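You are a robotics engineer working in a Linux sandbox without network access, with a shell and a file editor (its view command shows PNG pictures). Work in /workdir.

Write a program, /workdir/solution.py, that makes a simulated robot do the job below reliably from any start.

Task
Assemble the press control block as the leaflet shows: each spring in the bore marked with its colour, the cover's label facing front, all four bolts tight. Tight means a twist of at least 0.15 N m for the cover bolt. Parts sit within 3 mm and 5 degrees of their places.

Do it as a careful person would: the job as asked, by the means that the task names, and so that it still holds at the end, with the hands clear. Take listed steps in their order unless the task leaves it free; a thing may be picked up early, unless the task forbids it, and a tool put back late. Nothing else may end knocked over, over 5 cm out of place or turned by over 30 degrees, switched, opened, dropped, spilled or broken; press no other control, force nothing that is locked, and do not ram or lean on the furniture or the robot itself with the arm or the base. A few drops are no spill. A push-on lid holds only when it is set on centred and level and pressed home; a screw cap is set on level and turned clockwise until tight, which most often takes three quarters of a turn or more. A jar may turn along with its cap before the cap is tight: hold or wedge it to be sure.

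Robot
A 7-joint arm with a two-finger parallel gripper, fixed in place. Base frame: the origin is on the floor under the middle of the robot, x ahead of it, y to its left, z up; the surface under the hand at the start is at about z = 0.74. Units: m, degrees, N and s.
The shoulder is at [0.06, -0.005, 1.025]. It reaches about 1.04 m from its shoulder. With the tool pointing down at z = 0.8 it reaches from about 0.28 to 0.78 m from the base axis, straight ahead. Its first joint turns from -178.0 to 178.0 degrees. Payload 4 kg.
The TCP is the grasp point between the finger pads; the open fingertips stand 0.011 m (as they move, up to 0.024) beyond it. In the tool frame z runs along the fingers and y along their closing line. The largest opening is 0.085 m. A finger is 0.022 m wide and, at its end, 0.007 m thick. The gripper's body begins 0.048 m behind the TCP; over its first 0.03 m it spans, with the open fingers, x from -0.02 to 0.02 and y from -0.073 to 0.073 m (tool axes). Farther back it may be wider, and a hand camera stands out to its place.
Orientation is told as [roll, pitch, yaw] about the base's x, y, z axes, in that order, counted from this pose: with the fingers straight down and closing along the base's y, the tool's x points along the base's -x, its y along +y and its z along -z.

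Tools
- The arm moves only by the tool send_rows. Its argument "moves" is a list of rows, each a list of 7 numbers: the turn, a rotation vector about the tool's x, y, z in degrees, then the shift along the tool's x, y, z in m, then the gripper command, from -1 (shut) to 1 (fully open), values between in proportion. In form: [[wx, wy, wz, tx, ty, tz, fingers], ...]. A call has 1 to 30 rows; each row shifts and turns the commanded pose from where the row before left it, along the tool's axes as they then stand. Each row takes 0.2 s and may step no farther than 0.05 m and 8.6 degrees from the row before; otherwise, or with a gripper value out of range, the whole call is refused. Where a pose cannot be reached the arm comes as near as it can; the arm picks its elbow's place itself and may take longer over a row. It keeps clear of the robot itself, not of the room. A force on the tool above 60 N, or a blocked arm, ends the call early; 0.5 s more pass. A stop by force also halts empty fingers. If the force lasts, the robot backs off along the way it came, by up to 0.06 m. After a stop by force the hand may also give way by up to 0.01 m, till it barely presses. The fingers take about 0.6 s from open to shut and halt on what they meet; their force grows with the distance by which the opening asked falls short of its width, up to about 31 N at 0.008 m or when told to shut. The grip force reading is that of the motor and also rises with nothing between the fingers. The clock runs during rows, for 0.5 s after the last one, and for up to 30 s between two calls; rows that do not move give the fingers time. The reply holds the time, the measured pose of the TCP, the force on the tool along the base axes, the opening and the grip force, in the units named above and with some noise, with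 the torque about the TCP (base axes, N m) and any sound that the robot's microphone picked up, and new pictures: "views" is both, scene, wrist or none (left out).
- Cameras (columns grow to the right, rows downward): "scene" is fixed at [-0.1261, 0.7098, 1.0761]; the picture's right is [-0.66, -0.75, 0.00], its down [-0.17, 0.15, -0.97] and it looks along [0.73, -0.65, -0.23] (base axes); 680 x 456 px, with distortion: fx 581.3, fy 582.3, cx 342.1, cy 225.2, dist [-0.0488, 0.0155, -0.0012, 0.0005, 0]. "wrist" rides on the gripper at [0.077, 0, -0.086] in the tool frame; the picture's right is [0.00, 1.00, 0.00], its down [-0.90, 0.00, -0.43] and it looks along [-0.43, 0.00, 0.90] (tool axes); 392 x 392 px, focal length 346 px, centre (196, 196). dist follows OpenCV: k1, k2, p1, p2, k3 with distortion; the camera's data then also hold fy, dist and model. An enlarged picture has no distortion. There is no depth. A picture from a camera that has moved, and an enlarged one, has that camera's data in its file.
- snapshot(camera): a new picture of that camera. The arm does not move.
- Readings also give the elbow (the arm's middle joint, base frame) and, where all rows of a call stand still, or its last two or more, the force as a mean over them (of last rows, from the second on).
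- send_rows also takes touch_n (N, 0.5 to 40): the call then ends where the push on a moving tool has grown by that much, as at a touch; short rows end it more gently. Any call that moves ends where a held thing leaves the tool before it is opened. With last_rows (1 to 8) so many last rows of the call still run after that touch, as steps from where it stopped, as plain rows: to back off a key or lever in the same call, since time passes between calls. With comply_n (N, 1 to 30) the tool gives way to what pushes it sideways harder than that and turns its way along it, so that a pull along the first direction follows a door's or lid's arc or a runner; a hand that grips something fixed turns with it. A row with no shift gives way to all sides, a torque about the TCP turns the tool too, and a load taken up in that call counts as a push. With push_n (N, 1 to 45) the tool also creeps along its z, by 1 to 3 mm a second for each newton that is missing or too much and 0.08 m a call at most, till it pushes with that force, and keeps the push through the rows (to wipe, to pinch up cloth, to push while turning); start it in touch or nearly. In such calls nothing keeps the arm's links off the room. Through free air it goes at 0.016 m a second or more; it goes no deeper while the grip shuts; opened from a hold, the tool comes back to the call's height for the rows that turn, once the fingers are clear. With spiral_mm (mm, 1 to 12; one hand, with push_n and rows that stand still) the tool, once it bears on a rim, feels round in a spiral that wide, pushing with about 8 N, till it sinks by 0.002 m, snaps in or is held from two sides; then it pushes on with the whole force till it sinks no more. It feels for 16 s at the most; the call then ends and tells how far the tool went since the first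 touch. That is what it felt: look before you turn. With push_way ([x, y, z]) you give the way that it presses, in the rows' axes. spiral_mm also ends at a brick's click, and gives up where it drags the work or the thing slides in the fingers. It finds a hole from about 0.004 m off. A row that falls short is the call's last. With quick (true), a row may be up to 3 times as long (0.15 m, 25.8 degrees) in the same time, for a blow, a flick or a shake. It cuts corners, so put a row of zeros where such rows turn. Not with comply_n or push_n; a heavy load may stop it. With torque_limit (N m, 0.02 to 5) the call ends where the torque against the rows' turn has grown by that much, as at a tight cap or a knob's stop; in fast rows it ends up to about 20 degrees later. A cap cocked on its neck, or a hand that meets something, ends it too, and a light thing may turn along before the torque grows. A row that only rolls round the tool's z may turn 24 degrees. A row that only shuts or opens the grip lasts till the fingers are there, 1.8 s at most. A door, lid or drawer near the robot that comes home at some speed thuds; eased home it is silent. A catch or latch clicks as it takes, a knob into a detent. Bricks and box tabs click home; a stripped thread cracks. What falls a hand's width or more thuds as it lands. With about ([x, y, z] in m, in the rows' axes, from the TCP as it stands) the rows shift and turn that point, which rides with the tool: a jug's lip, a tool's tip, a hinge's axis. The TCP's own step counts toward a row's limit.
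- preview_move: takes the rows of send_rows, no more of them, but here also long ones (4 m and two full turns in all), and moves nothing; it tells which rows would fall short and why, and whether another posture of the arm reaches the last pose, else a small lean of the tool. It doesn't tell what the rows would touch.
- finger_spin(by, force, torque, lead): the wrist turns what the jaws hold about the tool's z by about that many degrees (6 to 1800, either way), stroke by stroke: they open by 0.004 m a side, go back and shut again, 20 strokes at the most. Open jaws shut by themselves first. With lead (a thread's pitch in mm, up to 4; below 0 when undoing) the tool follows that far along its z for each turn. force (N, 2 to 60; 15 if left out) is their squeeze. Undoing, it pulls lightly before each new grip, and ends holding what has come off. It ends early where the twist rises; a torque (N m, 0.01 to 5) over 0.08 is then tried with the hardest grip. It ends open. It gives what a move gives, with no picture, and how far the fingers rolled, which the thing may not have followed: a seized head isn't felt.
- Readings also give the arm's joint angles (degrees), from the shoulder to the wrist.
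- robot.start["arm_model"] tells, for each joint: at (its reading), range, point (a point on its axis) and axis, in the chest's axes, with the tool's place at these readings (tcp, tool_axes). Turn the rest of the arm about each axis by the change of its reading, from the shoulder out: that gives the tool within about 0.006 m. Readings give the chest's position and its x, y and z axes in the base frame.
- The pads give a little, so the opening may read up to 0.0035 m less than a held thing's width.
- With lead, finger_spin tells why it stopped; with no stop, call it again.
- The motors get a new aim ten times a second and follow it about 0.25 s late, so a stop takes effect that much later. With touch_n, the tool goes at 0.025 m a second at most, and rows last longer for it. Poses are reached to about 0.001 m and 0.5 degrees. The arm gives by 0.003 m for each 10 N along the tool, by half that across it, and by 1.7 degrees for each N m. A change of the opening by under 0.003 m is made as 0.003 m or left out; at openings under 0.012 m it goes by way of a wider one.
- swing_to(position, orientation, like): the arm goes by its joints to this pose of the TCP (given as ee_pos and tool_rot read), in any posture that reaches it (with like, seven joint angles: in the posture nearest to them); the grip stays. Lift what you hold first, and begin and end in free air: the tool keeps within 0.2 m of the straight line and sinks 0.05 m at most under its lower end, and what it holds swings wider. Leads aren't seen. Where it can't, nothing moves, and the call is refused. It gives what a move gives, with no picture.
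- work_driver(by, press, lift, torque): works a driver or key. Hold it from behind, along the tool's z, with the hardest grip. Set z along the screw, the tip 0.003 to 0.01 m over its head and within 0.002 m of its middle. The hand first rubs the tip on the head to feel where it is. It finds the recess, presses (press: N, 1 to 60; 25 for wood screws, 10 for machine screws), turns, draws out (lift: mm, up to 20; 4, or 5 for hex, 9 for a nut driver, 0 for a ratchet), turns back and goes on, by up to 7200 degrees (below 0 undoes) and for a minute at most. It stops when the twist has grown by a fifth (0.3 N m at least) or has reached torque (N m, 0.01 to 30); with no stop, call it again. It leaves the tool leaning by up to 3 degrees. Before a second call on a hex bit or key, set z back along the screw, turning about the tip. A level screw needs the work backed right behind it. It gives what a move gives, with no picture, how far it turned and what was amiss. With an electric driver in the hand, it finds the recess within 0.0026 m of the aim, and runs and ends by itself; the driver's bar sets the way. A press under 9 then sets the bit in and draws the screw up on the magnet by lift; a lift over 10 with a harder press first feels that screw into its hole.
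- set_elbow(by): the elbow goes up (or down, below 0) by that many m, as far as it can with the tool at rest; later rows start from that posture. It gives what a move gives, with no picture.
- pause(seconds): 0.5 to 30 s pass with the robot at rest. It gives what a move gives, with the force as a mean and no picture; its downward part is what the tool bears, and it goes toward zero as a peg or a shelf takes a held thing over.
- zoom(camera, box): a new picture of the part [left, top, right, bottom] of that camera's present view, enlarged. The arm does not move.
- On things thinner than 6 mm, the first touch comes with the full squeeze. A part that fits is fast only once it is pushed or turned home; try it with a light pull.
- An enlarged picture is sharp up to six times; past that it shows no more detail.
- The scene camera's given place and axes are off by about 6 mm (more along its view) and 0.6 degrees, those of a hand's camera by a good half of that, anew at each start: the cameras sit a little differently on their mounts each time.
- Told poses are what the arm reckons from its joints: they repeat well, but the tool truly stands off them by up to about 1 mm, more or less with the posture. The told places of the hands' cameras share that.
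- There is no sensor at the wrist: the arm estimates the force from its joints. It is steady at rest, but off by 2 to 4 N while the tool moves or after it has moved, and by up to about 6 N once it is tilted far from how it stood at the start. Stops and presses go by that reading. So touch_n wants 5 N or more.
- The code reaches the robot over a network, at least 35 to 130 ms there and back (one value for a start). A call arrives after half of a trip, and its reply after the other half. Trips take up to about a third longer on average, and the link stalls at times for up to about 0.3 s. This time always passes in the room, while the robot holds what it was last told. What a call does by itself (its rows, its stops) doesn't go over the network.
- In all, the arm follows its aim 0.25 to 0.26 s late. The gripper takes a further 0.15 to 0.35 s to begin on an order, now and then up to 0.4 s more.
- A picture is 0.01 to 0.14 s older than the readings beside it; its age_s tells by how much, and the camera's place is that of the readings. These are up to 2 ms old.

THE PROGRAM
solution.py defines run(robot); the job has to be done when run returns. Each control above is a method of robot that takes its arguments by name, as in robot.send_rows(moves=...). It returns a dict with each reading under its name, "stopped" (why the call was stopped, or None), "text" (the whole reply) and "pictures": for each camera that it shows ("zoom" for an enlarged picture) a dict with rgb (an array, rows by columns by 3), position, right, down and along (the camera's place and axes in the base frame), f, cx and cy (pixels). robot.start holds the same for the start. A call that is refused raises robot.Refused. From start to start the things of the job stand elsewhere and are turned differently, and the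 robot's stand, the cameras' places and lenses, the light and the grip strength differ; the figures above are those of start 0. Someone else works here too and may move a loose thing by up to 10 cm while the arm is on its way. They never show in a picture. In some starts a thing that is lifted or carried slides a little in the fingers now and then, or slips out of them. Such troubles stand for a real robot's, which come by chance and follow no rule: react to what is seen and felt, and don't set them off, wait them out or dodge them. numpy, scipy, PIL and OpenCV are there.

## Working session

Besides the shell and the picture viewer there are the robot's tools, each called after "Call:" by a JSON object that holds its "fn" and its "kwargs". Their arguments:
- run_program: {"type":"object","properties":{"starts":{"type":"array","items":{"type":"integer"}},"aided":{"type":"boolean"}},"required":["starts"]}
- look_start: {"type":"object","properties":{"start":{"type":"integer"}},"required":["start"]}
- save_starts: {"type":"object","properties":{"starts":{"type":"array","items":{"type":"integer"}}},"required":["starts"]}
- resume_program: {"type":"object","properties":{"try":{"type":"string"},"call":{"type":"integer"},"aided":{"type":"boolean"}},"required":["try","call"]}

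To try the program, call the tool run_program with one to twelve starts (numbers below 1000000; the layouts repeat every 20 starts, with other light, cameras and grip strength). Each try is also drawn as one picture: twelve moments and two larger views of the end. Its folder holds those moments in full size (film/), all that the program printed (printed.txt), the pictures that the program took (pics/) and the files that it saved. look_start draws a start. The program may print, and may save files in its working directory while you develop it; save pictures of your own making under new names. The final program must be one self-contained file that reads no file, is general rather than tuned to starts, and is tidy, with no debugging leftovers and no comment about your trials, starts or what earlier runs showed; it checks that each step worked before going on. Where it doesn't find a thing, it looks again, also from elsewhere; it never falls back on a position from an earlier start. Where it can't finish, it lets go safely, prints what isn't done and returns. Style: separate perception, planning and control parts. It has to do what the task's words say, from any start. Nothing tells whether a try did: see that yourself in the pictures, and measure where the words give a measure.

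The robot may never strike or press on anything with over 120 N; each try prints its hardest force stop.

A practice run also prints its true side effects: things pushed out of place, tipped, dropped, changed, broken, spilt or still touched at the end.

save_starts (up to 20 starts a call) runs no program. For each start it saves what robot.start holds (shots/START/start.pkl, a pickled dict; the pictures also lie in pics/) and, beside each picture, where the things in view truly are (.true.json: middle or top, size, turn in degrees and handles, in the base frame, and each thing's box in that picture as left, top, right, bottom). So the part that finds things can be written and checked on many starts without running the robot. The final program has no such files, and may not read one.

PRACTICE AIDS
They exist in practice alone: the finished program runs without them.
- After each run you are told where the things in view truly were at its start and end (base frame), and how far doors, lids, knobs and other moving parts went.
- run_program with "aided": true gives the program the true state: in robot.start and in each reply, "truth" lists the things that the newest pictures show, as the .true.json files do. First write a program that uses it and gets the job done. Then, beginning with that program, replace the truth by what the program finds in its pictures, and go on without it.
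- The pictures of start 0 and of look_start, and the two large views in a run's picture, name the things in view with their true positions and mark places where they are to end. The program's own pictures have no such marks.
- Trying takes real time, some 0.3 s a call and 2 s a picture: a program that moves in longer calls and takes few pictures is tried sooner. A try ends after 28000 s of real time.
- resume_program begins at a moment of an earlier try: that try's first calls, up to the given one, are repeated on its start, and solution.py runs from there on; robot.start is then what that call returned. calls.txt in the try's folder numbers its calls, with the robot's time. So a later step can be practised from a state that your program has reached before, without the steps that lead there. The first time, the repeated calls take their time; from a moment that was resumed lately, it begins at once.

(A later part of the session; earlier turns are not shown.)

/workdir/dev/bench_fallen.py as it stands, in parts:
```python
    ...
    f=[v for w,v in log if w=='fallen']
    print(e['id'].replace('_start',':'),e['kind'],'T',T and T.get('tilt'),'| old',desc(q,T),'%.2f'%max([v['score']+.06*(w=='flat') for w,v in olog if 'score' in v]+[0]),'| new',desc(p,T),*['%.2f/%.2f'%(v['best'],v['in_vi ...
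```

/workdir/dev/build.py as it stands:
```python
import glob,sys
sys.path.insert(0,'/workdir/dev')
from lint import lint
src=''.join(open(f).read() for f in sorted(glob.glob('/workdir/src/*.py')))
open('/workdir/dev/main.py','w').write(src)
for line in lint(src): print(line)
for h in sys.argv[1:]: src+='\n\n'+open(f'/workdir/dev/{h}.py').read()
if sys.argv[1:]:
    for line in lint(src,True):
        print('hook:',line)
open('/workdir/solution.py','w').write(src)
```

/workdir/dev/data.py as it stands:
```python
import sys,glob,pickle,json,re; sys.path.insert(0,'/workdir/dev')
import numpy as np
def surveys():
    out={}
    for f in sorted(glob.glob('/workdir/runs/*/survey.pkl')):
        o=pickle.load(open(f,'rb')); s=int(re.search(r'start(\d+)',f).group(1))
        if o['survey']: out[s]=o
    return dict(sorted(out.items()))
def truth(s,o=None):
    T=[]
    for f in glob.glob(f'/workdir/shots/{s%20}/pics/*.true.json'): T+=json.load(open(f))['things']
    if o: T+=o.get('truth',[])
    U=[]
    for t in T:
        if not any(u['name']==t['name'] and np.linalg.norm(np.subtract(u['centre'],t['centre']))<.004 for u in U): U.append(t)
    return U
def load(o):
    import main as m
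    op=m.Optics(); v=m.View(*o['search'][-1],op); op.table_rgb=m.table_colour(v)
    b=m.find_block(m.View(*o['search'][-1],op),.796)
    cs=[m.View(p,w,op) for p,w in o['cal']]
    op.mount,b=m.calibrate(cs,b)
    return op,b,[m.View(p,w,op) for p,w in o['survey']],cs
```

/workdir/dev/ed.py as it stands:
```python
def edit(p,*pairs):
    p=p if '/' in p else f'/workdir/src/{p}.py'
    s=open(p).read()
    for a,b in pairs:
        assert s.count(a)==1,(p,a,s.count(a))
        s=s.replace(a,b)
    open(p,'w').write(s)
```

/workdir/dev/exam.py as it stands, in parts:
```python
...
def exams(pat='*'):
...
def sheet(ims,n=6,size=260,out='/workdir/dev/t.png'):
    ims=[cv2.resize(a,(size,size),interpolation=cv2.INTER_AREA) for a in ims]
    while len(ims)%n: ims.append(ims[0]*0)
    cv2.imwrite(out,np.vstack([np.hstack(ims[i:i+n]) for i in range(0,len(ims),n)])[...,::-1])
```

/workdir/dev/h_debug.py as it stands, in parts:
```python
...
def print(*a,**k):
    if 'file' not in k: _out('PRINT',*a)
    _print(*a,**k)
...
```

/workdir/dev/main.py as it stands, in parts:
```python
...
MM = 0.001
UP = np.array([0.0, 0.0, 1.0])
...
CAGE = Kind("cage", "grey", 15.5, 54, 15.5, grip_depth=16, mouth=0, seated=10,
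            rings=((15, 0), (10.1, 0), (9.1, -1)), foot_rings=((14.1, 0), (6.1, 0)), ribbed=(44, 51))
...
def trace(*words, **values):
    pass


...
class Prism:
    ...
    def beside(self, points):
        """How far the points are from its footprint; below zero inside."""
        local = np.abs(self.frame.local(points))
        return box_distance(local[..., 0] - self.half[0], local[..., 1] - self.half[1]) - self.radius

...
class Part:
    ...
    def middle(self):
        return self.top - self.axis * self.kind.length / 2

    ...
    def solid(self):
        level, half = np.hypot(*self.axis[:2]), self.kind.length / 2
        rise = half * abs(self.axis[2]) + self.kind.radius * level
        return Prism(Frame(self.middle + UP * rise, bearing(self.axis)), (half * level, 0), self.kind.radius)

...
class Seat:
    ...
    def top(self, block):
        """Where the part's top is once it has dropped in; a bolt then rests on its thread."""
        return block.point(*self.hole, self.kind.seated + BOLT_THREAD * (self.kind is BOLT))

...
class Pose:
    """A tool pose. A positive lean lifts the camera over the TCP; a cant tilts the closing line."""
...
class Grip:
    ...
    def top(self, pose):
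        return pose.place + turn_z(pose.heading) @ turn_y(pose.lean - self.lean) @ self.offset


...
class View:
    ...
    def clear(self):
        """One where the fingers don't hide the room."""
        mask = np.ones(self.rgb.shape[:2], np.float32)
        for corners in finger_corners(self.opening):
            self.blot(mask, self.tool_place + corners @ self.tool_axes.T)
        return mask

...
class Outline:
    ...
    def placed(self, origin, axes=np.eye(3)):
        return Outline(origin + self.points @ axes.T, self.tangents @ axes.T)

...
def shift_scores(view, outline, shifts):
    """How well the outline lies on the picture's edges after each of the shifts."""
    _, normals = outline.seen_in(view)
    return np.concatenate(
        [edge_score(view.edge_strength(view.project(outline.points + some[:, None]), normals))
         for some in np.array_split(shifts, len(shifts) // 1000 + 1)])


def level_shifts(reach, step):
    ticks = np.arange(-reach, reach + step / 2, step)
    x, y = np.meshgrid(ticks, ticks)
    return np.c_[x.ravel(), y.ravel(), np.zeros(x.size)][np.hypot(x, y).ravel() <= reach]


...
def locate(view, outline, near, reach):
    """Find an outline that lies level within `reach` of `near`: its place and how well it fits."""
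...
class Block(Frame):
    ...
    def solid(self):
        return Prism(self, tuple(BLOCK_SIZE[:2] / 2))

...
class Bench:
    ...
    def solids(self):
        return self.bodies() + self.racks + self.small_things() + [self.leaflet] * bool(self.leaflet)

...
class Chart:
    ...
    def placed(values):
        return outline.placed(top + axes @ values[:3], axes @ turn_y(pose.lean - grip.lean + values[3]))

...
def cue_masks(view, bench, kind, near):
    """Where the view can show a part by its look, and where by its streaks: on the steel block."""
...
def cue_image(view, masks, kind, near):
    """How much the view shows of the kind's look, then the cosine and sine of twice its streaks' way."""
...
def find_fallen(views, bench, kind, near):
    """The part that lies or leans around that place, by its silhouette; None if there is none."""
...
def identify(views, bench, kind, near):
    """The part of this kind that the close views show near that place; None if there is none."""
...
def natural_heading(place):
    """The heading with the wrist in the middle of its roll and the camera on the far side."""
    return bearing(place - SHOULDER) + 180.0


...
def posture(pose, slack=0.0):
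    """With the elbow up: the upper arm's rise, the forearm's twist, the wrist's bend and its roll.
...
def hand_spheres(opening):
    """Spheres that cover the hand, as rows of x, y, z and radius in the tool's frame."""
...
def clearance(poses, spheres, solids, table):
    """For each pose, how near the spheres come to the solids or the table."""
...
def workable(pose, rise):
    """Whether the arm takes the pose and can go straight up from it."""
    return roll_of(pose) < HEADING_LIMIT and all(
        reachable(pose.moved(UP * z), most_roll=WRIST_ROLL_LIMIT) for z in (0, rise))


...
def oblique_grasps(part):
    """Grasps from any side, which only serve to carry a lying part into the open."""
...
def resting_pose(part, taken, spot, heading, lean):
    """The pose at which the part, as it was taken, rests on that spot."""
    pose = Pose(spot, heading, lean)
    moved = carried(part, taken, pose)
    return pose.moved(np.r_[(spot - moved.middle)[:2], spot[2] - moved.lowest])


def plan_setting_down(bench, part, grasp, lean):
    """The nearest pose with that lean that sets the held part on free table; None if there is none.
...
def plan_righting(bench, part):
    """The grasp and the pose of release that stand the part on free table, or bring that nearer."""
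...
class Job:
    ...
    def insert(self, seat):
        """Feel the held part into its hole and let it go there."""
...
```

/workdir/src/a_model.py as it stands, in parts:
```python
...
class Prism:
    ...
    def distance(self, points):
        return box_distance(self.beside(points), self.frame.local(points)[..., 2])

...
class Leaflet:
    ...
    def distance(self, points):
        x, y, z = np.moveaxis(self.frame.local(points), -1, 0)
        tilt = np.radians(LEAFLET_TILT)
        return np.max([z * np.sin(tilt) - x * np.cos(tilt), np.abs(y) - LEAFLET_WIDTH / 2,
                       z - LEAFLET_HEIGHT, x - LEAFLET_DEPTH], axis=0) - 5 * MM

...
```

View /workdir/dev/t.png

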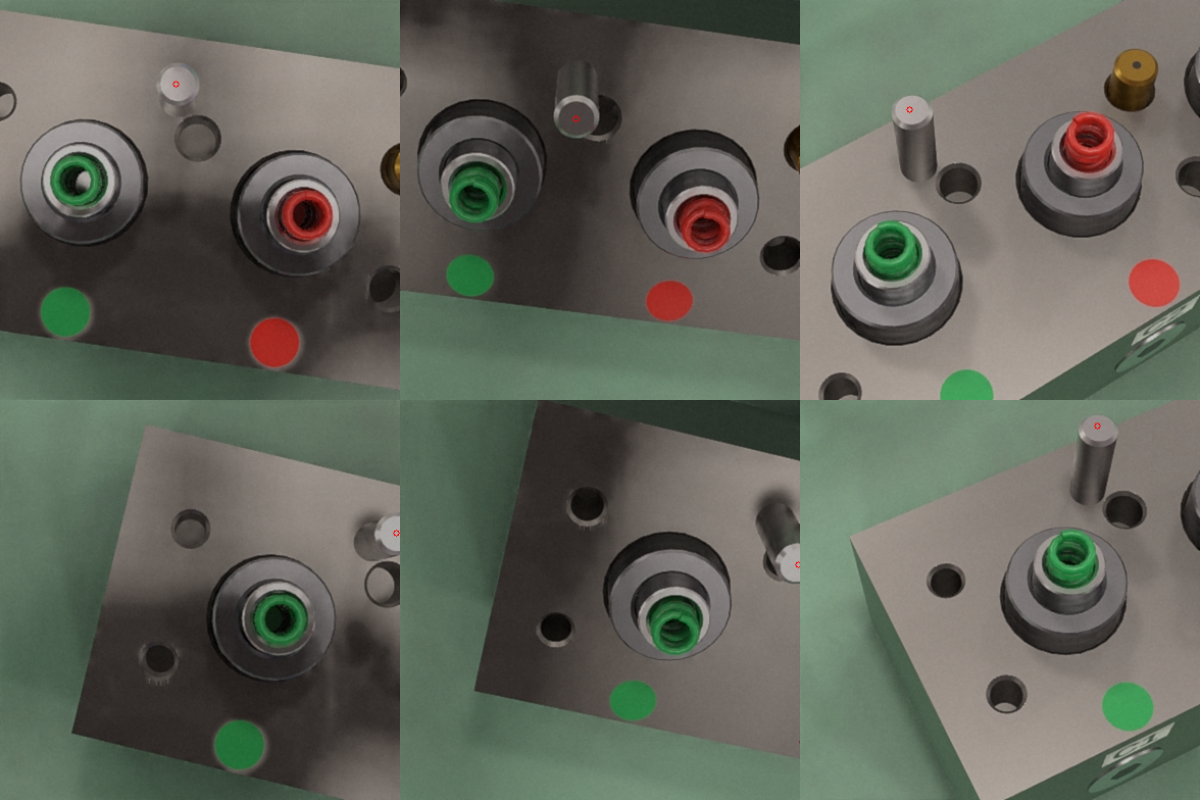

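```bash
cd /workdir; sed -n 130,244p src/b_view.py; cat src/f_reach.py | sed -n 1,100p
```

```text
FAINT_EDGE = 0.12


@dataclass
class Outline:
    """Points on a thing's edges and the edges' directions there."""
    points: np.ndarray
    tangents: np.ndarray

    def __add__(self, other):
        return Outline(np.vstack([self.points, other.points]),
                       np.vstack([self.tangents, other.tangents]))

    def placed(self, origin, axes=np.eye(3)):
        return Outline(origin + self.points @ axes.T, self.tangents @ axes.T)

    def only(self, keep):
        return Outline(self.points[keep], self.tangents[keep])

    def seen_in(self, view):
        """The points' pixels and the edges' normals in the picture."""
        pixels = view.project(self.points)
        ahead = unit(view.project(self.points + 0.1 * MM * self.tangents) - pixels + 1e-9)
        return pixels, ahead[:, ::-1] * (1, -1)


def arc(radius, centre=(0, 0, 0), middle=0.0, span=360.0, count=40):
    """A level arc around the bearing `middle`."""
    count = max(4, round(count * span / 360))
    angles = np.radians(middle + span * ((np.arange(count) + 0.5) / count - 0.5))
    cos, sin, zero = np.cos(angles), np.sin(angles), np.zeros(count)
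    return Outline(np.asarray(centre) + radius * np.c_[cos, sin, zero], np.c_[-sin, cos, zero])


def line(start, end, count):
    points = np.linspace(start, end, count + 2)[1:-1]
    return Outline(points, np.tile(unit(np.subtract(end, start)), (count, 1)))


def joined(outlines):
    outlines = list(outlines)
    return sum(outlines[1:], outlines[0])


def edge_score(strength):
    return np.mean(strength / (strength + 2 * FAINT_EDGE), axis=-1)


def shift_scores(view, outline, shifts):
    """How well the outline lies on the picture's edges after each of the shifts."""
    _, normals = outline.seen_in(view)
    return np.concatenate(
        [edge_score(view.edge_strength(view.project(outline.points + some[:, None]), normals))
         for some in np.array_split(shifts, len(shifts) // 1000 + 1)])


def level_shifts(reach, step):
    ticks = np.arange(-reach, reach + step / 2, step)
    x, y = np.meshgrid(ticks, ticks)
    return np.c_[x.ravel(), y.ravel(), np.zeros(x.size)][np.hypot(x, y).ravel() <= reach]


def nearest_edges(view, outline, reach):
    """For each point: its pixel, its normal, the way to the nearest edge and that edge's weight."""
    pixels, normals = outline.seen_in(view)
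    offsets = np.arange(-reach - 0.5, reach + 0.6, 0.5)
    strength = view.edge_strength(pixels[:, None] + offsets[:, None] * normals[:, None],
                                  normals[:, None])
    before, middle, after = strength[:, :-2], strength[:, 1:-1], strength[:, 2:]
    peaks = np.where((middle >= before) & (middle > after), middle, 0)
    peaks = peaks / (peaks + FAINT_EDGE)
    rows = np.arange(len(pixels))
    best = np.argmax(peaks * np.exp(-0.5 * (offsets[1:-1] / reach) ** 2), axis=1)
    a, b, c = before[rows, best], middle[rows, best], after[rows, best]
    fine = np.clip(0.25 * (a - c) / np.minimum(a - 2 * b + c, -1e-6), -0.25, 0.25)
    return pixels, normals, offsets[1:-1][best] + fine, peaks[rows, best]


def share_on_edges(view, outline):
    _, _, offset, weight = nearest_edges(view, outline, 2.5)
    return np.mean((np.abs(offset) < 1.3) & (weight > 0.5))


def fit_outline(views, outline_of, guess, spread):
    """Adjust the parameters of `outline_of` to the edges in the views.

    `spread` tells how far each parameter may be off. Returns the parameters and the share of
    the outline that lies on edges.
    """
    guess, spread = np.asarray(guess, float), np.asarray(spread, float)
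    values = guess
    for reach in (4.0, 2.5, 1.5):
        found = [nearest_edges(view, outline_of(values), reach) for view in views]

        def misfit(scaled):
            points = outline_of(guess + scaled * spread).points
            gaps = [weight * (np.sum((view.project(points) - pixels) * normals, axis=1) - offset)
                    for view, (pixels, normals, offset, weight) in zip(views, found)]
            return np.concatenate(gaps + [0.5 * scaled])

        fit = least_squares(misfit, (values - guess) / spread, loss="cauchy", f_scale=0.25 * reach)
        values = guess + fit.x * spread
    return values, float(np.mean([share_on_edges(view, outline_of(values)) for view in views]))


def locate(view, outline, near, reach):
    """Find an outline that lies level within `reach` of `near`: its place and how well it fits."""
    step = max(1.5 * view.pixel_size(near), reach / 80)
    shifts = level_shifts(reach, step)
    rough = near + shifts[np.argmax(shift_scores(view, outline.placed(near), shifts))]
    shift, share = fit_outline([view], lambda xy: outline.placed(rough + (*xy, 0)),
                               (0, 0), (MM, MM))
    return rough + (*shift, 0), share


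# ======================================================================================
# Planning
# ======================================================================================

SHOULDER = np.array([0.06, 0.0, 1.025])
UPPER_ARM, FOREARM, WRIST_TO_TCP = 0.4208, 0.3143, 0.3095
LONGEST_STRETCH = 0.715
STEEPEST_UPPER_ARM = 80.0   # nearer to upright, the shoulder may swing round to its stop
WRIST_BEND_RANGE = 14.0, 110.0
FOREARM_TWIST_LIMIT, WRIST_ROLL_LIMIT, HEADING_LIMIT = 92.0, 156.0, 140.0
NADIR_LEAN = 25.4


def natural_heading(place):
    """The heading with the wrist in the middle of its roll and the camera on the far side."""
    return bearing(place - SHOULDER) + 180.0


def unwound(pose):
    """The same pose with its heading counted from the middle of the wrist's roll."""
    natural = natural_heading(pose.place)
    return replace(pose, heading=natural + wrap(pose.heading - natural))


def wrist_of(pose):
    """Where the wrist is from the shoulder, and the level normal of the plane through both."""
    wrist = pose.place - WRIST_TO_TCP * pose.axes[:, 2] - SHOULDER
    return wrist, unit(np.array([-wrist[1], wrist[0], 0.0]))


def posture(pose, slack=0.0):
    """With the elbow up: the upper arm's rise, the forearm's twist, the wrist's bend and its roll.

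    None if the pose is too far or too near.
    """
    wrist, normal = wrist_of(pose)
    stretch, radius = np.linalg.norm(wrist), np.hypot(*wrist[:2])
    if not (0.3 < stretch < LONGEST_STRETCH + slack and radius > 0.14):
        return None
    rise = np.arcsin(wrist[2] / stretch) + np.arccos(
        (UPPER_ARM ** 2 + stretch ** 2 - FOREARM ** 2) / (2 * UPPER_ARM * stretch))
    forearm = unit(wrist - UPPER_ARM * np.r_[np.cos(rise) * wrist[:2] / radius, np.sin(rise)])
    axes = pose.axes
    aside, under = np.array([normal, np.cross(normal, forearm)]) @ axes[:, 2]
    x, y, z = forearm @ axes
    return np.degrees([rise, np.arctan2(aside, under), np.arctan2(np.hypot(x, y), z), np.arctan2(y, x)])


def reachable(pose, slack=0.0, most_roll=180.0):
    """Whether the arm takes the pose with some of its range to spare."""
    angles = posture(pose, slack)
    if angles is None:
        return False
    rise, twist, bend, roll = angles
    return (rise < STEEPEST_UPPER_ARM and WRIST_BEND_RANGE[0] < bend < WRIST_BEND_RANGE[1]
            and abs(twist) < FOREARM_TWIST_LIMIT and abs(roll) <= most_roll)


def viewpoint(target, distance, heading, lean):
    """The pose from which the camera looks straight at the target from that distance."""
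    axes = Pose(target, heading, lean).axes
    return Pose(target - axes @ (CAMERA_PLACE + distance * CAMERA_ALONG), heading, lean)


def overview(target, height):
    """The most upright view of the target, from that height over it, that the arm reaches."""
    for lean in NADIR_LEAN + np.array(sorted(range(-39, 50, 3), key=abs)):
        distance = height / np.cos(np.radians(lean - NADIR_LEAN))
        pose = viewpoint(target, distance, natural_heading(target), lean)
        if reachable(pose):
            return pose
    return None


def search_poses():
    """High views over the whole bench, from its middle outward."""
    targets = [SHOULDER * (1, 1, 0) + turn_z(angle + stagger) @ (radius, 0, NOMINAL_TABLE)
               for radius, stagger in ((0.43, 0), (0.55, -15), (0.32, -15), (0.68, 0))
               for angle in (10, 40, -20, -50, 70)]
    return [pose for pose in (overview(target, 0.52) for target in targets) if pose]


def calibration_poses(block):
    """Views of the block's marks from all sides."""
    target = block.point(MARK_X, 0)
    poses = [viewpoint(target, distance, natural_heading(target) + twist, lean)
             for twist, lean, distance in ((0, 22, 0.27), (-45, 15, 0.3), (-90, 35, 0.22),
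                                           (-90, 0, 0.22), (0, 0, 0.24), (45, 15, 0.3),
                                           (90, 0, 0.22), (90, 35, 0.22))]
    return [pose for pose in poses if reachable(pose)]


def survey_poses(block):
    """Overlapping views of the table all round the block."""
    lanes = np.linspace(0.43, -0.43, 6)
    spots = [(-0.13, y) for y in lanes] + [(0.11, y) for y in lanes[::-1]]
    poses = [overview(block.point(x, y, -BLOCK_SIZE[2]), 0.43) for x, y in spots]
    return [pose for pose in poses if pose]
```

```bash
cd /workdir/dev; cat > t_22.py <<'E'
from exam import *
E=[e for e in exams('046_start22')]
e=E[-1]; B=e['B']
p=m.identify(e['V'],B,e['K'],e['near'])
print(p.middle,p.axis)
for s in B.solids():
    d=s.distance(p.middle)
    if d<.1: print(type(s).__name__,np.round(s.frame.origin,3),round(s.frame.yaw),getattr(s,'half',None),round(float(d),4))
print(B.leaflet.frame, B.leaflet.footprint)
print([ (t['name'],t['centre'],t.get('yaw'),t.get('size')) for t in e['truth']])
sheet([v.rgb.astype(np.uint8) for v in e['V']],3,400)
E
python3 t_22.py; grep -n "class Leaflet" -A32 ../src/a_model.py; cat runlib.py | head -30
```

```text
[ 0.743199   -0.15846565  0.74615247] [7.73057198e-02 9.97007435e-01 6.12323400e-17]
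Leaflet [ 0.794 -0.023  0.74 ] -15 None 0.0098
Frame(origin=array([ 0.79441169, -0.02304497,  0.74015247]), yaw=np.float64(-15.339202262654155)) Prism(frame=Frame(origin=array([ 0.98728702, -0.07595156,  0.74015247]), yaw=np.float64(-15.339202262654155)), half=(0.2, 0.21), radius=0.0)
[('valve cage', [0.58, -0.106, 0.779], 71.0, [0.031, 0.031, 0.054]), ('hollow poppet', [0.58, -0.106, 0.787], 32.0, [0.018, 0.018, 0.054]), ('green poppet spring', [0.581, 0.006, 0.803], -109.0, [0.012, 0.012, 0.038]), ('valve cage', [0.581, 0.006, 0.779], -165.0, [0.031, 0.031, 0.054]), ('hollow poppet', [0.58, -0.049, 0.787], 174.0, [0.018, 0.018, 0.054]), ('red poppet spring', [0.58, -0.049, 0.803], 44.0, [0.012, 0.012, 0.038]), ('valve cage', [0.58, -0.049, 0.779], 50.0, [0.031, 0.031, 0.054]), ('hollow poppet', [0.581, 0.006, 0.787], -24.0, [0.018, 0.018, 0.054]), ('blue poppet spring', [0.744, -0.158, 0.746], 175.0, [0.012, 0.012, 0.038]), ('dowel pin', [0.692, -0.344, 0.755], -160.0, [0.01, 0.01, 0.03]), ('dowel pin', [0.708, -0.425, 0.755], -169.0, [0.01, 0.01, 0.03]), ('brass orifice', [0.467, -0.138, 0.752], 141.0, [0.012, 0.012, 0.024]), ('blue control cover', [0.457, -0.315, 0.756], -125.0, [0.184, 0.056, 0.032]), ('cover bolt', [0.625, -0.36, 0.771], -90.0, [0.013, 0.013, 0.053]), ('cover bolt', [0.625, -0.402, 0.771], -90.0, [0.013, 0.013, 0.053]), ('cover bolt', [0.625, -0.444, 0.771], -90.0, [0.013, 0.013, 0.053])]
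189:class Leaflet:
190-    """The leaning leaflet; its frame lies in the middle of its foot, with x to its back."""
191-    frame: Frame
192-
193-    def distance(self, points):
194-        x, y, z = np.moveaxis(self.frame.local(points), -1, 0)
195-        tilt = np.radians(LEAFLET_TILT)
196-        return np.max([z * np.sin(tilt) - x * np.cos(tilt), np.abs(y) - LEAFLET_WIDTH / 2,
197-                       z - LEAFLET_HEIGHT, x - LEAFLET_DEPTH], axis=0) - 5 * MM
198-
199-    @property
200-    def footprint(self):
201-        return Prism(replace(self.frame, origin=self.frame.point(LEAFLET_DEPTH, 0)),
202-                     (LEAFLET_DEPTH, LEAFLET_WIDTH / 2))
203-
204-    def corners(self, floor, margin=0.0):
205-        half = LEAFLET_WIDTH / 2 + 0.012
206-        outline = ((-margin, floor - self.frame.origin[2]), (LEAFLET_DEPTH, 0),
207-                   (LEAFLET_HEIGHT * np.tan(np.radians(LEAFLET_TILT)), LEAFLET_HEIGHT + 0.01))
208-        return np.array([self.frame.point(x, y, z) for x, z in outline for y in (-half, half)])
209-
210-
211-@dataclass(eq=False)
212-class Part:
213-    """A round part: the middle of its top, and its axis from its foot to its top."""
214-    kind: Kind
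215-    top: np.ndarray
216-    axis: np.ndarray = field(default_factory=UP.copy)
217-
218-    @property
219-    def tilt(self):
220-        return float(np.degrees(np.arccos(np.clip(self.axis[2], -1, 1))))
221-
from data import *; import cv2, os
def pics(run):
    fs=[f for f in glob.glob(f'/workdir/runs/{run}/pics/*.png') if 'scene' not in f and not f.endswith('/000_wrist.png')]
    return [None]+sorted(fs,key=lambda f:int(os.path.basename(f).split('_')[0]))
def pic(f):
    p=json.load(open(f.replace('.png','.json'))); p['rgb']=cv2.imread(f)[...,::-1].copy(); return p
```

View /workdir/dev/t.png

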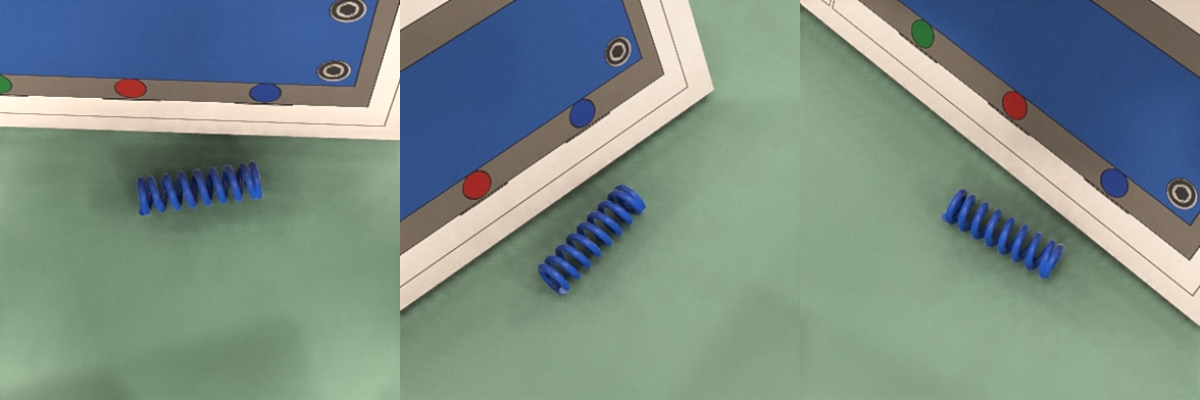

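```bash
cd /workdir/dev; grep -n "LEAFLET_" ../src/a_model.py | head -3; cat >> t_22.py <<'E'
from main import *
from collections import Counter
part=p; bench=B; table=B.block.table
solids=[s for s in B.solids() if s.distance(p.top)<.3]
options=[(*o,p) for o in oblique_grasps(p)]
C=Counter()
for c,grasp,lean,end in options:
    pose, shut = grasp.pose, hand_spheres(round(grasp.width - grasp.play, 3))
    down = resting_pose(end, pose, np.r_[0, 0, table], 0, lean)
    if clearance([pose, down], shut, [], table).min() < 0.7 * MM: r='table'
    elif not workable(pose,.05): r='reach'
    elif clearance([pose], shut, solids, -np.inf)[0] < 0.5 * MM: r='solid'
    elif clearance([pose], hand_spheres(round(grasp.width + 4*MM, 3)), solids, -np.inf)[0] <= MM: r='gap'
    elif not plan_setting_down(bench,end,grasp,lean): r='down'
    else: r='ok'
    C[lean,r]+=1
print(sorted(C.items()))
print(plan_righting(B,p))
for lean in (0,15,30,45):
    for d in (-40,-27,-13,0,13,27):
        pose=Pose(p.middle+UP*.018,natural_heading(p.middle)+d,lean); print(lean,d,np.round(posture(pose)), round(clearance([pose],hand_spheres(.046),solids,-np.inf)[0],4))
E
python3 t_22.py | tail -28
```

```text
43:LEAFLET_WIDTH, LEAFLET_HEIGHT, LEAFLET_DEPTH, LEAFLET_TILT = 0.42, 0.27, 0.2, 26.0
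195:        tilt = np.radians(LEAFLET_TILT)
196:        return np.max([z * np.sin(tilt) - x * np.cos(tilt), np.abs(y) - LEAFLET_WIDTH / 2,
Frame(origin=array([ 0.79441169, -0.02304497,  0.74015247]), yaw=np.float64(-15.339202262654155)) Prism(frame=Frame(origin=array([ 0.98728702, -0.07595156,  0.74015247]), yaw=np.float64(-15.339202262654155)), half=(0.2, 0.21), radius=0.0)
[('valve cage', [0.58, -0.106, 0.779], 71.0, [0.031, 0.031, 0.054]), ('hollow poppet', [0.58, -0.106, 0.787], 32.0, [0.018, 0.018, 0.054]), ('green poppet spring', [0.581, 0.006, 0.803], -109.0, [0.012, 0.012, 0.038]), ('valve cage', [0.581, 0.006, 0.779], -165.0, [0.031, 0.031, 0.054]), ('hollow poppet', [0.58, -0.049, 0.787], 174.0, [0.018, 0.018, 0.054]), ('red poppet spring', [0.58, -0.049, 0.803], 44.0, [0.012, 0.012, 0.038]), ('valve cage', [0.58, -0.049, 0.779], 50.0, [0.031, 0.031, 0.054]), ('hollow poppet', [0.581, 0.006, 0.787], -24.0, [0.018, 0.018, 0.054]), ('blue poppet spring', [0.744, -0.158, 0.746], 175.0, [0.012, 0.012, 0.038]), ('dowel pin', [0.692, -0.344, 0.755], -160.0, [0.01, 0.01, 0.03]), ('dowel pin', [0.708, -0.425, 0.755], -169.0, [0.01, 0.01, 0.03]), ('brass orifice', [0.467, -0.138, 0.752], 141.0, [0.012, 0.012, 0.024]), ('blue control cover', [0.457, -0.315, 0.756], -125.0, [0.184, 0.056, 0.032]), ('cover bolt', [0.625, -0.36, 0.771], -90.0, [0.013, 0.013, 0.053]), ('cover bolt', [0.625, -0.402, 0.771], -90.0, [0.013, 0.013, 0.053]), ('cover bolt', [0.625, -0.444, 0.771], -90.0, [0.013, 0.013, 0.053])]
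[((-15, 'reach'), 168), ((-15, 'solid'), 119), ((-15, 'table'), 733), ((0, 'reach'), 59), ((0, 'solid'), 724), ((0, 'table'), 261), ((15, 'gap'), 1), ((15, 'reach'), 91), ((15, 'solid'), 195), ((15, 'table'), 733), ((30, 'reach'), 37), ((30, 'solid'), 60), ((30, 'table'), 875), ((45, 'reach'), 53), ((45, 'solid'), 27), ((45, 'table'), 796)]
None
0 -40 [ 19.   0.  74. -40.] -0.0313
0 -27 [ 19.   0.  74. -27.] -0.0401
0 -13 [ 19.   0.  74. -13.] -0.0456
0 0 [19.  0. 74. -0.] -0.0469
0 13 [19.  0. 74. 13.] -0.0443
0 27 [19.  0. 74. 27.] -0.0374
15 -40 [ 28. -14.  49. -53.] -0.0178
15 -27 [ 30. -11.  45. -37.] -0.0142
15 -13 [ 30.  -6.  42. -18.] -0.0128
15 0 [31. -0. 41. -0.] -0.0136
15 13 [30.  6. 42. 18.] -0.0119
15 27 [30. 11. 45. 37.] -0.0156
30 -40 [ 31. -42.  35. -82.] -0.0185
30 -27 [ 34. -43.  24. -71.] -0.0152
30 -13 [ 35. -34.  15. -47.] -0.0102
30 0 [36. -0. 11. -0.] -0.0065
30 13 [35. 34. 15. 47.] -0.012
30 27 [34. 43. 24. 71.] -0.0165
45 -40 [  30.  -81.   36. -124.] -0.0178
45 -27 [  33. -104.   27. -135.] -0.0148
45 -13 [  34. -140.   21. -156.] -0.01
45 0 [  35. -180.   19. -180.] -0.0063
45 13 [ 34. 140.  21. 156.] -0.0117
45 27 [ 33. 104.  27. 135.] -0.0161
```

```bash
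cd /workdir; cat > /tmp/e.py <<'E'
import sys; sys.path.insert(0,'dev')
from ed import edit
edit('e_stray',('''        end, _ = locate(views[0], outline, rough, 0.045)
''','''        shifts = level_shifts(0.045, 0.6 * MM)
        scores = sum(shift_scores(view, outline.placed(rough), shifts) for view in views)
        end, _ = locate(views[0], outline, rough + shifts[np.argmax(scores)], MM)
'''))
E
python3 /tmp/e.py; python3 dev/build.py h_debug h_loose h_cfg h_inject | head; cd dev; cat > t_top.py <<'E'
from exam import *
import time
part=int(sys.argv[1]); log=[]
m.trace=lambda *w,**v: log.append((w[0],v))
for i,e in enumerate(exams(sys.argv[2])):
    if i%2!=part or not e['K'] or e['K'].look!='grey' or e['B'].block.solid.beside(e['near'])>0: continue
    log.clear(); t=time.time(); p=m.identify(e['V'],e['B'],e['K'],e['near']); T=e['T']
    if T and (T['centre'][2]<.8 or any(np.hypot(*(np.array(T['centre'])-s.top(e['B'].block))[:2])<.004 and s.kind is e['K'] for s in e['B'].filled)): T=None
    st=max([v['share'] for w,v in log if w=='standing']); f=[v for w,v in log if w=='fallen']
    fr=[v for w,v in log if w=='free']
    print(e['id'].replace('_start',':'),e['kind'],'T',T and (T.get('tilt'),round(1000*np.linalg.norm(T['centre']-e['near']))),'st %.2f'%st,*['%.2f/%.2f'%(v['best'],v['in_view']) for v in f],'FOUND' if p else '', T and (np.round((p.middle if p else fr[0]['mid']/1000 if fr else 0)*1000-np.array(T['centre'])*1000).tolist()),flush=True)
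E
(python3 t_top.py 0 '04[26]*' > /tmp/o0 2>&1 & python3 t_top.py 1 '04[26]*' > /tmp/o1 2>&1; wait); cat /tmp/o0 /tmp/o1 | wc -l; cat /tmp/o0 /tmp/o1 | grep -v "T None" | sort -k2,2 -k1,1 | cut -c1-110; echo; cat /tmp/o0 /tmp/o1 | grep "T None" | awk '{split($7,a,"/"); k=$2; if($6>s[k])s[k]=$6; n[k]++; l[k]=l[k]" "a[1]} END{for(k in n)print k,n[k],"maxstand",s[k],l[k]}'
```

```text
62
046:21:1 cage T (90, 32) st 0.35 0.39/0.91 FOUND [1.0, 1.0, 1.0]
046:21:10 cage T (59, 37) st 0.33 0.27/0.98  [1.0, -3.0, 29.0]
046:21:15 cage T (77, 25) st 0.26 0.30/0.94  [1.0, -9.0, 39.0]
046:21:16 cage T (77, 36) st 0.48 0.35/0.94  [5.0, -1.0, 22.0]
046:21:2 cage T (90, 1) st 0.37 0.36/0.92  [-5.0, 0.0, 7.0]
046:21:3 cage T (90, 39) st 0.50 0.41/0.90 FOUND [1.0, 1.0, 1.0]
046:21:4 cage T (90, 2) st 0.45 0.35/0.91  [3.0, 3.0, 29.0]
046:21:9 cage T (59, 24) st 0.37 0.27/0.82  [-18.0, 0.0, 32.0]
046:23:0 cage T (21, 14) st 0.29 0.22/0.87  [12.0, -5.0, 5.0]
046:23:1 cage T (21, 40) st 0.30 0.22/0.90  [4.0, -11.0, 10.0]
046:27:0 cage T (0, 37) st 0.88 FOUND [2.0, -1.0, -0.0]
046:28:1 cage T (88, 20) st 0.23 0.32/0.95  [-0.0, -1.0, 5.0]
046:28:14 cage T (89, 13) st 0.26 0.40/0.98  [0.0, 1.0, 4.0]
046:28:15 cage T (89, 52) st 0.38 0.39/0.88 FOUND [1.0, -3.0, 0.0]
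046:28:16 cage T (89, 3) st 0.18 0.41/0.98  [0.0, 2.0, 17.0]
046:28:2 cage T (88, 43) st 0.34 0.29/0.90  [-0.0, -5.0, 16.0]
046:28:7 cage T (89, 14) st 0.19 0.34/0.97  [0.0, 8.0, 15.0]
046:28:8 cage T (89, 50) st 0.25 0.30/0.70 FOUND [-3.0, 1.0, 0.0]
046:28:9 cage T (89, 3) st 0.18 0.32/0.97  [-3.0, 5.0, 18.0]
046:25:24 dowel T (90, 25) st 0.42 0.75/0.98 FOUND [-1.0, -0.0, 0.0]
046:26:14 dowel T (0, 48) st 0.38 0.35/0.98  [-21.0, 15.0, 27.0]
046:26:15 dowel T (0, 27) st 0.86 FOUND [0.0, -0.0, -0.0]
046:26:20 dowel T (0, 47) st 0.42 0.30/1.00  [-23.0, 13.0, 9.0]
046:26:21 dowel T (0, 27) st 0.84 FOUND [0.0, -0.0, -0.0]
046:26:8 dowel T (0, 47) st 0.42 0.37/0.92  [-2.0, 1.0, -0.0]
046:26:9 dowel T (0, 26) st 0.80 FOUND [1.0, -0.0, -0.0]
046:27:10 dowel T (0, 22) st 0.88 FOUND [1.0, -1.0, -0.0]
046:27:7 poppet T (0, 28) st 0.84 FOUND [1.0, -0.0, -0.0]

poppet 5 maxstand 0.39  0.21 0.33 0.29 0.22 0.24
dowel 11 maxstand 0.52  0.31 0.40 0.31 0.29 0.31 0.28 0.36 0.31 0.33 0.33 0.32
cage 18 maxstand 0.33  0.20 0.21 0.20 0.20 0.24 0.21 0.21 0.37 0.22 0.24 0.21 0.21 0.21 0.26 0.19 0.27 0.29 0.22
```

```bash
cd /workdir/dev; cat > t_cg.py <<'E'
from exam import *
ims=[]
for pat,n in (('046_start28',16),('046_start21',4)):
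    e=list(exams(pat))[n]; 
    for v in e['V']: ims.append(v.rgb.astype(np.uint8))
    for v in e['V']:
        c=m.cue_image(v,m.cue_masks(v,e['B'],e['K'],e['near']),e['K'],e['near'])
        ang=(np.degrees(np.arctan2(c[...,2],c[...,1]))%360/2).astype(np.uint8); mag=np.clip(np.hypot(c[...,1],c[...,2])*255,0,255).astype(np.uint8)
        ims.append(cv2.cvtColor(np.dstack([ang,np.full_like(ang,255),mag]),cv2.COLOR_HSV2RGB))
sheet(ims,6,270)
E
python3 t_cg.py
```

```text
(no output)
```

View /workdir/dev/t.png

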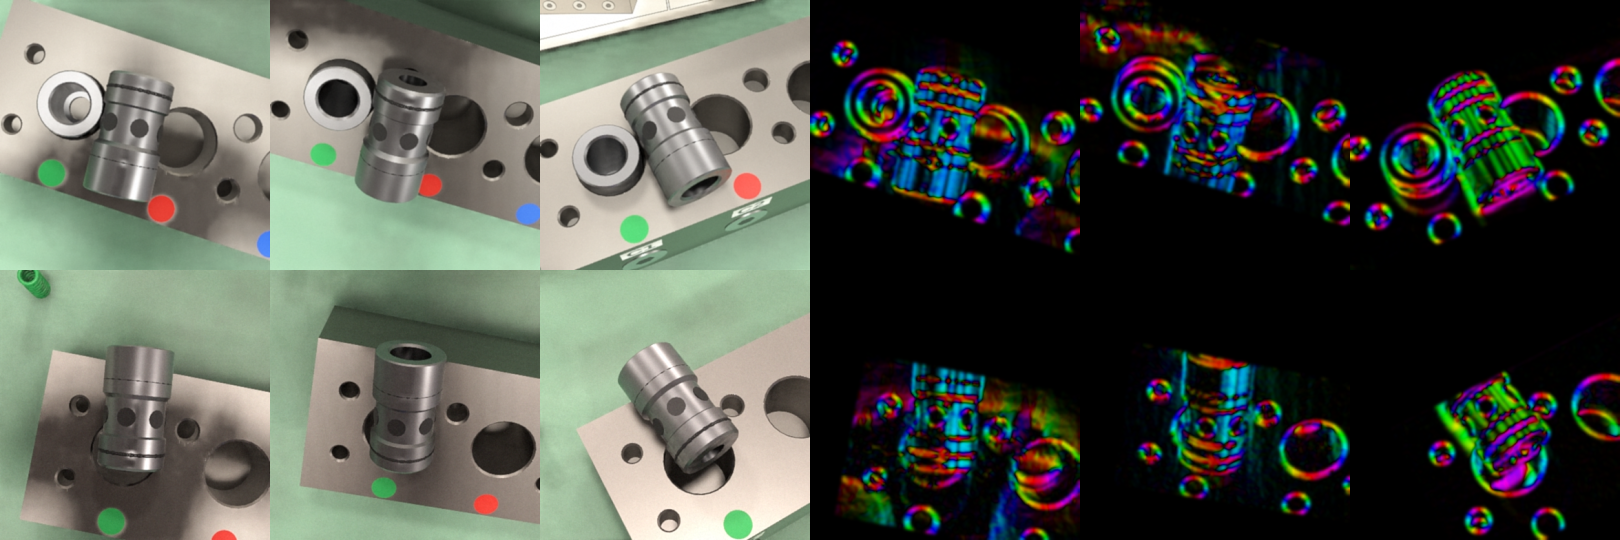

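```bash
cd /workdir; sed -n 45,100p src/a_model.py; cat /tmp/o0 /tmp/o1 | grep "T None" | grep -E " 0\.(3[4-9]|4)[0-9]?/"
```

```text
@dataclass(frozen=True)
class Kind:
    """A round part. Its sizes are given in millimetres and kept in metres."""
    name: str
    look: str               # the paint or shade by which it is found
    radius: float
    length: float
    foot_radius: float
    grip_depth: float       # how far the fingers reach down from its top
    mouth: float            # where its hole begins, over the block's top
    seated: float           # where its top ends, over the block's top
    rings: tuple            # the edges on its top, as (radius, height)
    foot_rings: tuple = ()  # those on its foot, if its ends differ
    ribbed: tuple = ()      # from where to where under its top its flank is grooved
    raised: float = 0       # how far a rack lifts it off the table

    def __post_init__(self):
        def scaled(size):
            return tuple(map(scaled, size)) if isinstance(size, tuple) else size * MM

        for size in fields(self)[2:]:
            object.__setattr__(self, size.name, scaled(getattr(self, size.name)))

    @property
    def ends_alike(self):
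        return not self.foot_rings

    @property
    def lying_tilt(self):
        """Its angle from upright when it lies on a level top."""
        return 90 - np.degrees(np.arctan2(self.radius - self.foot_radius, self.length - self.grip_depth))

    def radius_at(self, depth):
        return np.where(depth < self.grip_depth, self.radius, self.foot_radius)


CAGE = Kind("cage", "grey", 15.5, 54, 15.5, grip_depth=16, mouth=0, seated=10,
            rings=((15, 0), (10.1, 0), (9.1, -1)), foot_rings=((14.1, 0), (6.1, 0)), ribbed=(44, 51))
POPPET = Kind("poppet", "grey", 9, 54, 9, grip_depth=16, mouth=10, seated=18,
              rings=((9, -0.5), (8.5, 0), (7.1, 0), (6.3, -0.8)), foot_rings=((9, -1.2), (7.85, 0)),
              ribbed=(8, 24))
SPRINGS = {colour: Kind(f"{colour} spring", colour, 6, 38, 6, grip_depth=13, mouth=18, seated=26,
                        rings=((5.7, -1), (3.6, -1)), raised=7) for colour in COLOURS}
ORIFICE = Kind("orifice", "brass", 6, 24, 6, grip_depth=9, mouth=0, seated=12,
               rings=((5, 0), (6, -1), (1.2, 0)))
DOWEL = Kind("dowel", "grey", 5, 30, 5, grip_depth=11, mouth=0, seated=14, rings=((4, 0), (5, -1)))
BOLT = Kind("bolt", "dark", 6.5, 53, 4, grip_depth=8, mouth=32, seated=40,
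            rings=((6.4, -0.6), (3.6, 0)), foot_rings=((3.2, 0), (6.4, -45)), raised=5)
BOLT_THREAD = 5 * MM
PARTS_LIST = {CAGE: 3, POPPET: 3, **dict.fromkeys(SPRINGS.values(), 1), ORIFICE: 1, DOWEL: 2, BOLT: 4}


def trace(*words, **values):
    pass

046:25:23 dowel T None st 0.52 0.40/0.97  None
046:28:13 cage T None st 0.09 0.37/0.90  None
046:25:22 dowel T None st 0.48 0.36/1.00  None
```

```bash
cd /workdir; cat > /tmp/e.py <<'E'
import sys; sys.path.insert(0,'dev')
from ed import edit
edit('e_stray',('''    trace("fallen", best=best, in_view=in_view)
    return part if best > 0.42 * max(in_view, 0.7) else None
''','''    trace("fallen", best=best, in_view=in_view, mid=part.middle * 1000, tilt=part.tilt)
    faint = kind is CAGE and bench.block.solid.beside(part.middle) < 0    # its grooves break its streaks
    return part if best > (0.32 if faint else 0.42) * max(in_view, 0.7) else None
'''))
E
python3 /tmp/e.py; python3 dev/build.py h_debug h_loose h_cfg h_inject | head; cd dev; sed -i "s/e\['K'\].look!='grey'/e['kind']!='cage'/; s/fr=\[v for w,v in log if w=='free'\]/fr=f/; s/,flush=True)/,[round(v['tilt']) for v in f],flush=True)/" t_top.py; (python3 t_top.py 0 '04[126]*' > /tmp/o0 2>&1 & python3 t_top.py 1 '04[126]*' > /tmp/o1 2>&1; wait); cat /tmp/o0 /tmp/o1 | sort -k2,2 -k1,1 | grep -E -v "T None.*/[0-9.]+  None" | cut -c1-110
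```

```text
046:21:1 cage T (90, 32) st 0.35 0.39/0.91 FOUND [1.0, 1.0, 1.0] [90]
046:21:10 cage T (59, 37) st 0.33 0.27/0.98  [1.0, -3.0, 29.0] [155]
046:21:15 cage T (77, 25) st 0.26 0.30/0.94 FOUND [1.0, -9.0, 39.0] [49]
046:21:16 cage T (77, 36) st 0.48 0.35/0.94 FOUND [5.0, -1.0, 22.0] [155]
046:21:2 cage T (90, 1) st 0.37 0.36/0.92 FOUND [1.0, 1.0, 1.0] [90]
046:21:3 cage T (90, 39) st 0.50 0.41/0.90 FOUND [1.0, 1.0, 1.0] [90]
046:21:4 cage T (90, 2) st 0.45 0.35/0.91 FOUND [1.0, 1.0, 1.0] [90]
046:21:9 cage T (59, 24) st 0.37 0.27/0.82 FOUND [14.0, 14.0, 1.0] [90]
046:23:0 cage T (21, 14) st 0.29 0.22/0.87  [-14.0, 21.0, -4.0] [90]
046:23:1 cage T (21, 40) st 0.30 0.22/0.90  [29.0, -9.0, -4.0] [90]
046:27:0 cage T (0, 37) st 0.88 FOUND [2.0, -1.0, -0.0] []
046:28:0 cage T None st 0.31 0.27/0.70 FOUND None [90]
046:28:1 cage T (88, 20) st 0.23 0.32/0.95 FOUND [-0.0, -1.0, 5.0] [71]
046:28:13 cage T None st 0.09 0.37/0.90 FOUND None [90]
046:28:14 cage T (89, 13) st 0.26 0.40/0.98 FOUND [0.0, 1.0, 4.0] [68]
046:28:15 cage T (89, 52) st 0.38 0.39/0.88 FOUND [1.0, -3.0, 0.0] [90]
046:28:16 cage T (89, 3) st 0.18 0.41/0.98 FOUND [0.0, 2.0, 17.0] [47]
046:28:2 cage T (88, 43) st 0.34 0.29/0.90 FOUND [-0.0, -5.0, 16.0] [54]
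046:28:6 cage T None st 0.25 0.29/0.85 FOUND None [90]
046:28:7 cage T (89, 14) st 0.19 0.34/0.97 FOUND [-5.0, 3.0, 0.0] [90]
046:28:8 cage T (89, 50) st 0.25 0.30/0.70 FOUND [-3.0, 1.0, 0.0] [90]
046:28:9 cage T (89, 3) st 0.18 0.32/0.97 FOUND [-4.0, 4.0, 0.0] [90]
```

```bash
cd /workdir/dev; cat > t_top2.py <<'E'
from exam import *
part=int(sys.argv[1]); log=[]
m.trace=lambda *w,**v: log.append((w[0],v))
fs=m.fit_silhouette; R=[]
def f2(*a,**k):
    r=fs(*a,**k); R.append(r); return r
m.fit_silhouette=f2
for e in exams('046_start'+('21','28')[part]):
    if e['kind']!='cage' or e['B'].block.solid.beside(e['near'])>0: continue
    T=[t for t in e['truth'] if 'cage' in t['name'] and t['centre'][2]>.8]
    if not T: continue
    T=T[0]; R.clear(); m.find_fallen(e['V'],e['B'],e['K'],e['near'])
    print(e['id'][9:],T['tilt'],round(1000*np.linalg.norm(T['centre']-e['near'])),*['| %.2f t%.0f %s'%(s,p.tilt,np.round((p.middle-T['centre'])*1000).astype(int).tolist()) for s,p in R if p.middle[2]>.78],flush=True)
E
(python3 t_top2.py 0 > /tmp/o0 2>&1 & python3 t_top2.py 1 > /tmp/o1 2>&1; wait); cat /tmp/o0 /tmp/o1
```

```text
21:1 90 32 | 0.38 t98 [0, 1, 2] | 0.33 t90 [1, 1, 1]
21:2 90 1 | 0.31 t50 [-5, 0, 7] | 0.30 t90 [1, 1, 1]
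21:3 90 39 | 0.40 t98 [1, 1, 2] | 0.35 t90 [1, 1, 1]
21:4 90 2 | 0.33 t159 [3, 3, 29] | 0.29 t90 [1, 1, 1]
21:5 90 84 | 0.24 t155 [-10, -104, 14] | 0.13 t90 [5, -48, 1]
21:6 90 132 | 0.20 t178 [-20, -111, 14] | 0.14 t90 [-28, -123, 1]
21:9 59 24 | 0.21 t75 [-18, 0, 32] | 0.21 t90 [14, 14, 1]
21:10 59 37 | 0.27 t155 [1, -3, 29] | 0.16 t90 [0, -20, 1]
21:11 59 85 | 0.21 t26 [-9, -61, 14] | 0.13 t90 [-8, -103, 1]
21:12 59 134 | 0.19 t160 [-10, -93, 18] | 0.15 t90 [-6, -92, 1]
21:15 77 25 | 0.30 t49 [1, -9, 39] | 0.22 t90 [12, 3, 2]
21:16 77 36 | 0.35 t155 [5, -1, 22] | 0.25 t90 [0, 1, 2]
21:17 77 84 | 0.21 t155 [-6, -83, 29] | 0.13 t90 [-6, -51, 2]
21:18 77 133 | 0.18 t170 [-10, -118, 13] | 0.14 t90 [-3, -130, 2]
28:0 88 62 | 0.23 t34 [-2, 19, 21] | 0.21 t90 [6, 6, 0]
28:1 88 20 | 0.32 t71 [0, -1, 5] | 0.23 t90 [-5, 6, 0]
28:2 88 43 | 0.29 t54 [0, -5, 16] | 0.20 t90 [0, -2, 0]
28:3 88 91 | 0.20 t175 [12, -75, 17] | 0.15 t90 [13, -85, 0]
28:6 89 54 | 0.28 t60 [-7, 12, 10] | 0.23 t90 [-11, 7, 0]
28:7 89 14 | 0.28 t61 [0, 8, 15] | 0.28 t90 [-5, 3, 0]
28:8 89 50 | 0.25 t163 [7, -7, 12] | 0.24 t90 [-3, 1, 0]
28:9 89 3 | 0.27 t66 [-3, 5, 18] | 0.26 t90 [-4, 4, 0]
28:10 89 99 | 0.20 t174 [9, -82, 11] | 0.16 t90 [11, -94, 0]
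28:13 89 51 | 0.33 t87 [-1, 4, 12] | 0.31 t90 [-1, -1, 0]
28:14 89 13 | 0.40 t68 [0, 1, 4] | 0.32 t90 [-1, 1, 0]
28:15 89 52 | 0.39 t94 [0, -1, 2] | 0.33 t90 [1, -3, 0]
28:16 89 3 | 0.41 t47 [0, 2, 17] | 0.33 t90 [0, 1, 0]
28:17 89 101 | 0.22 t5 [6, -85, 12] | 0.16 t90 [8, -97, 0]
```

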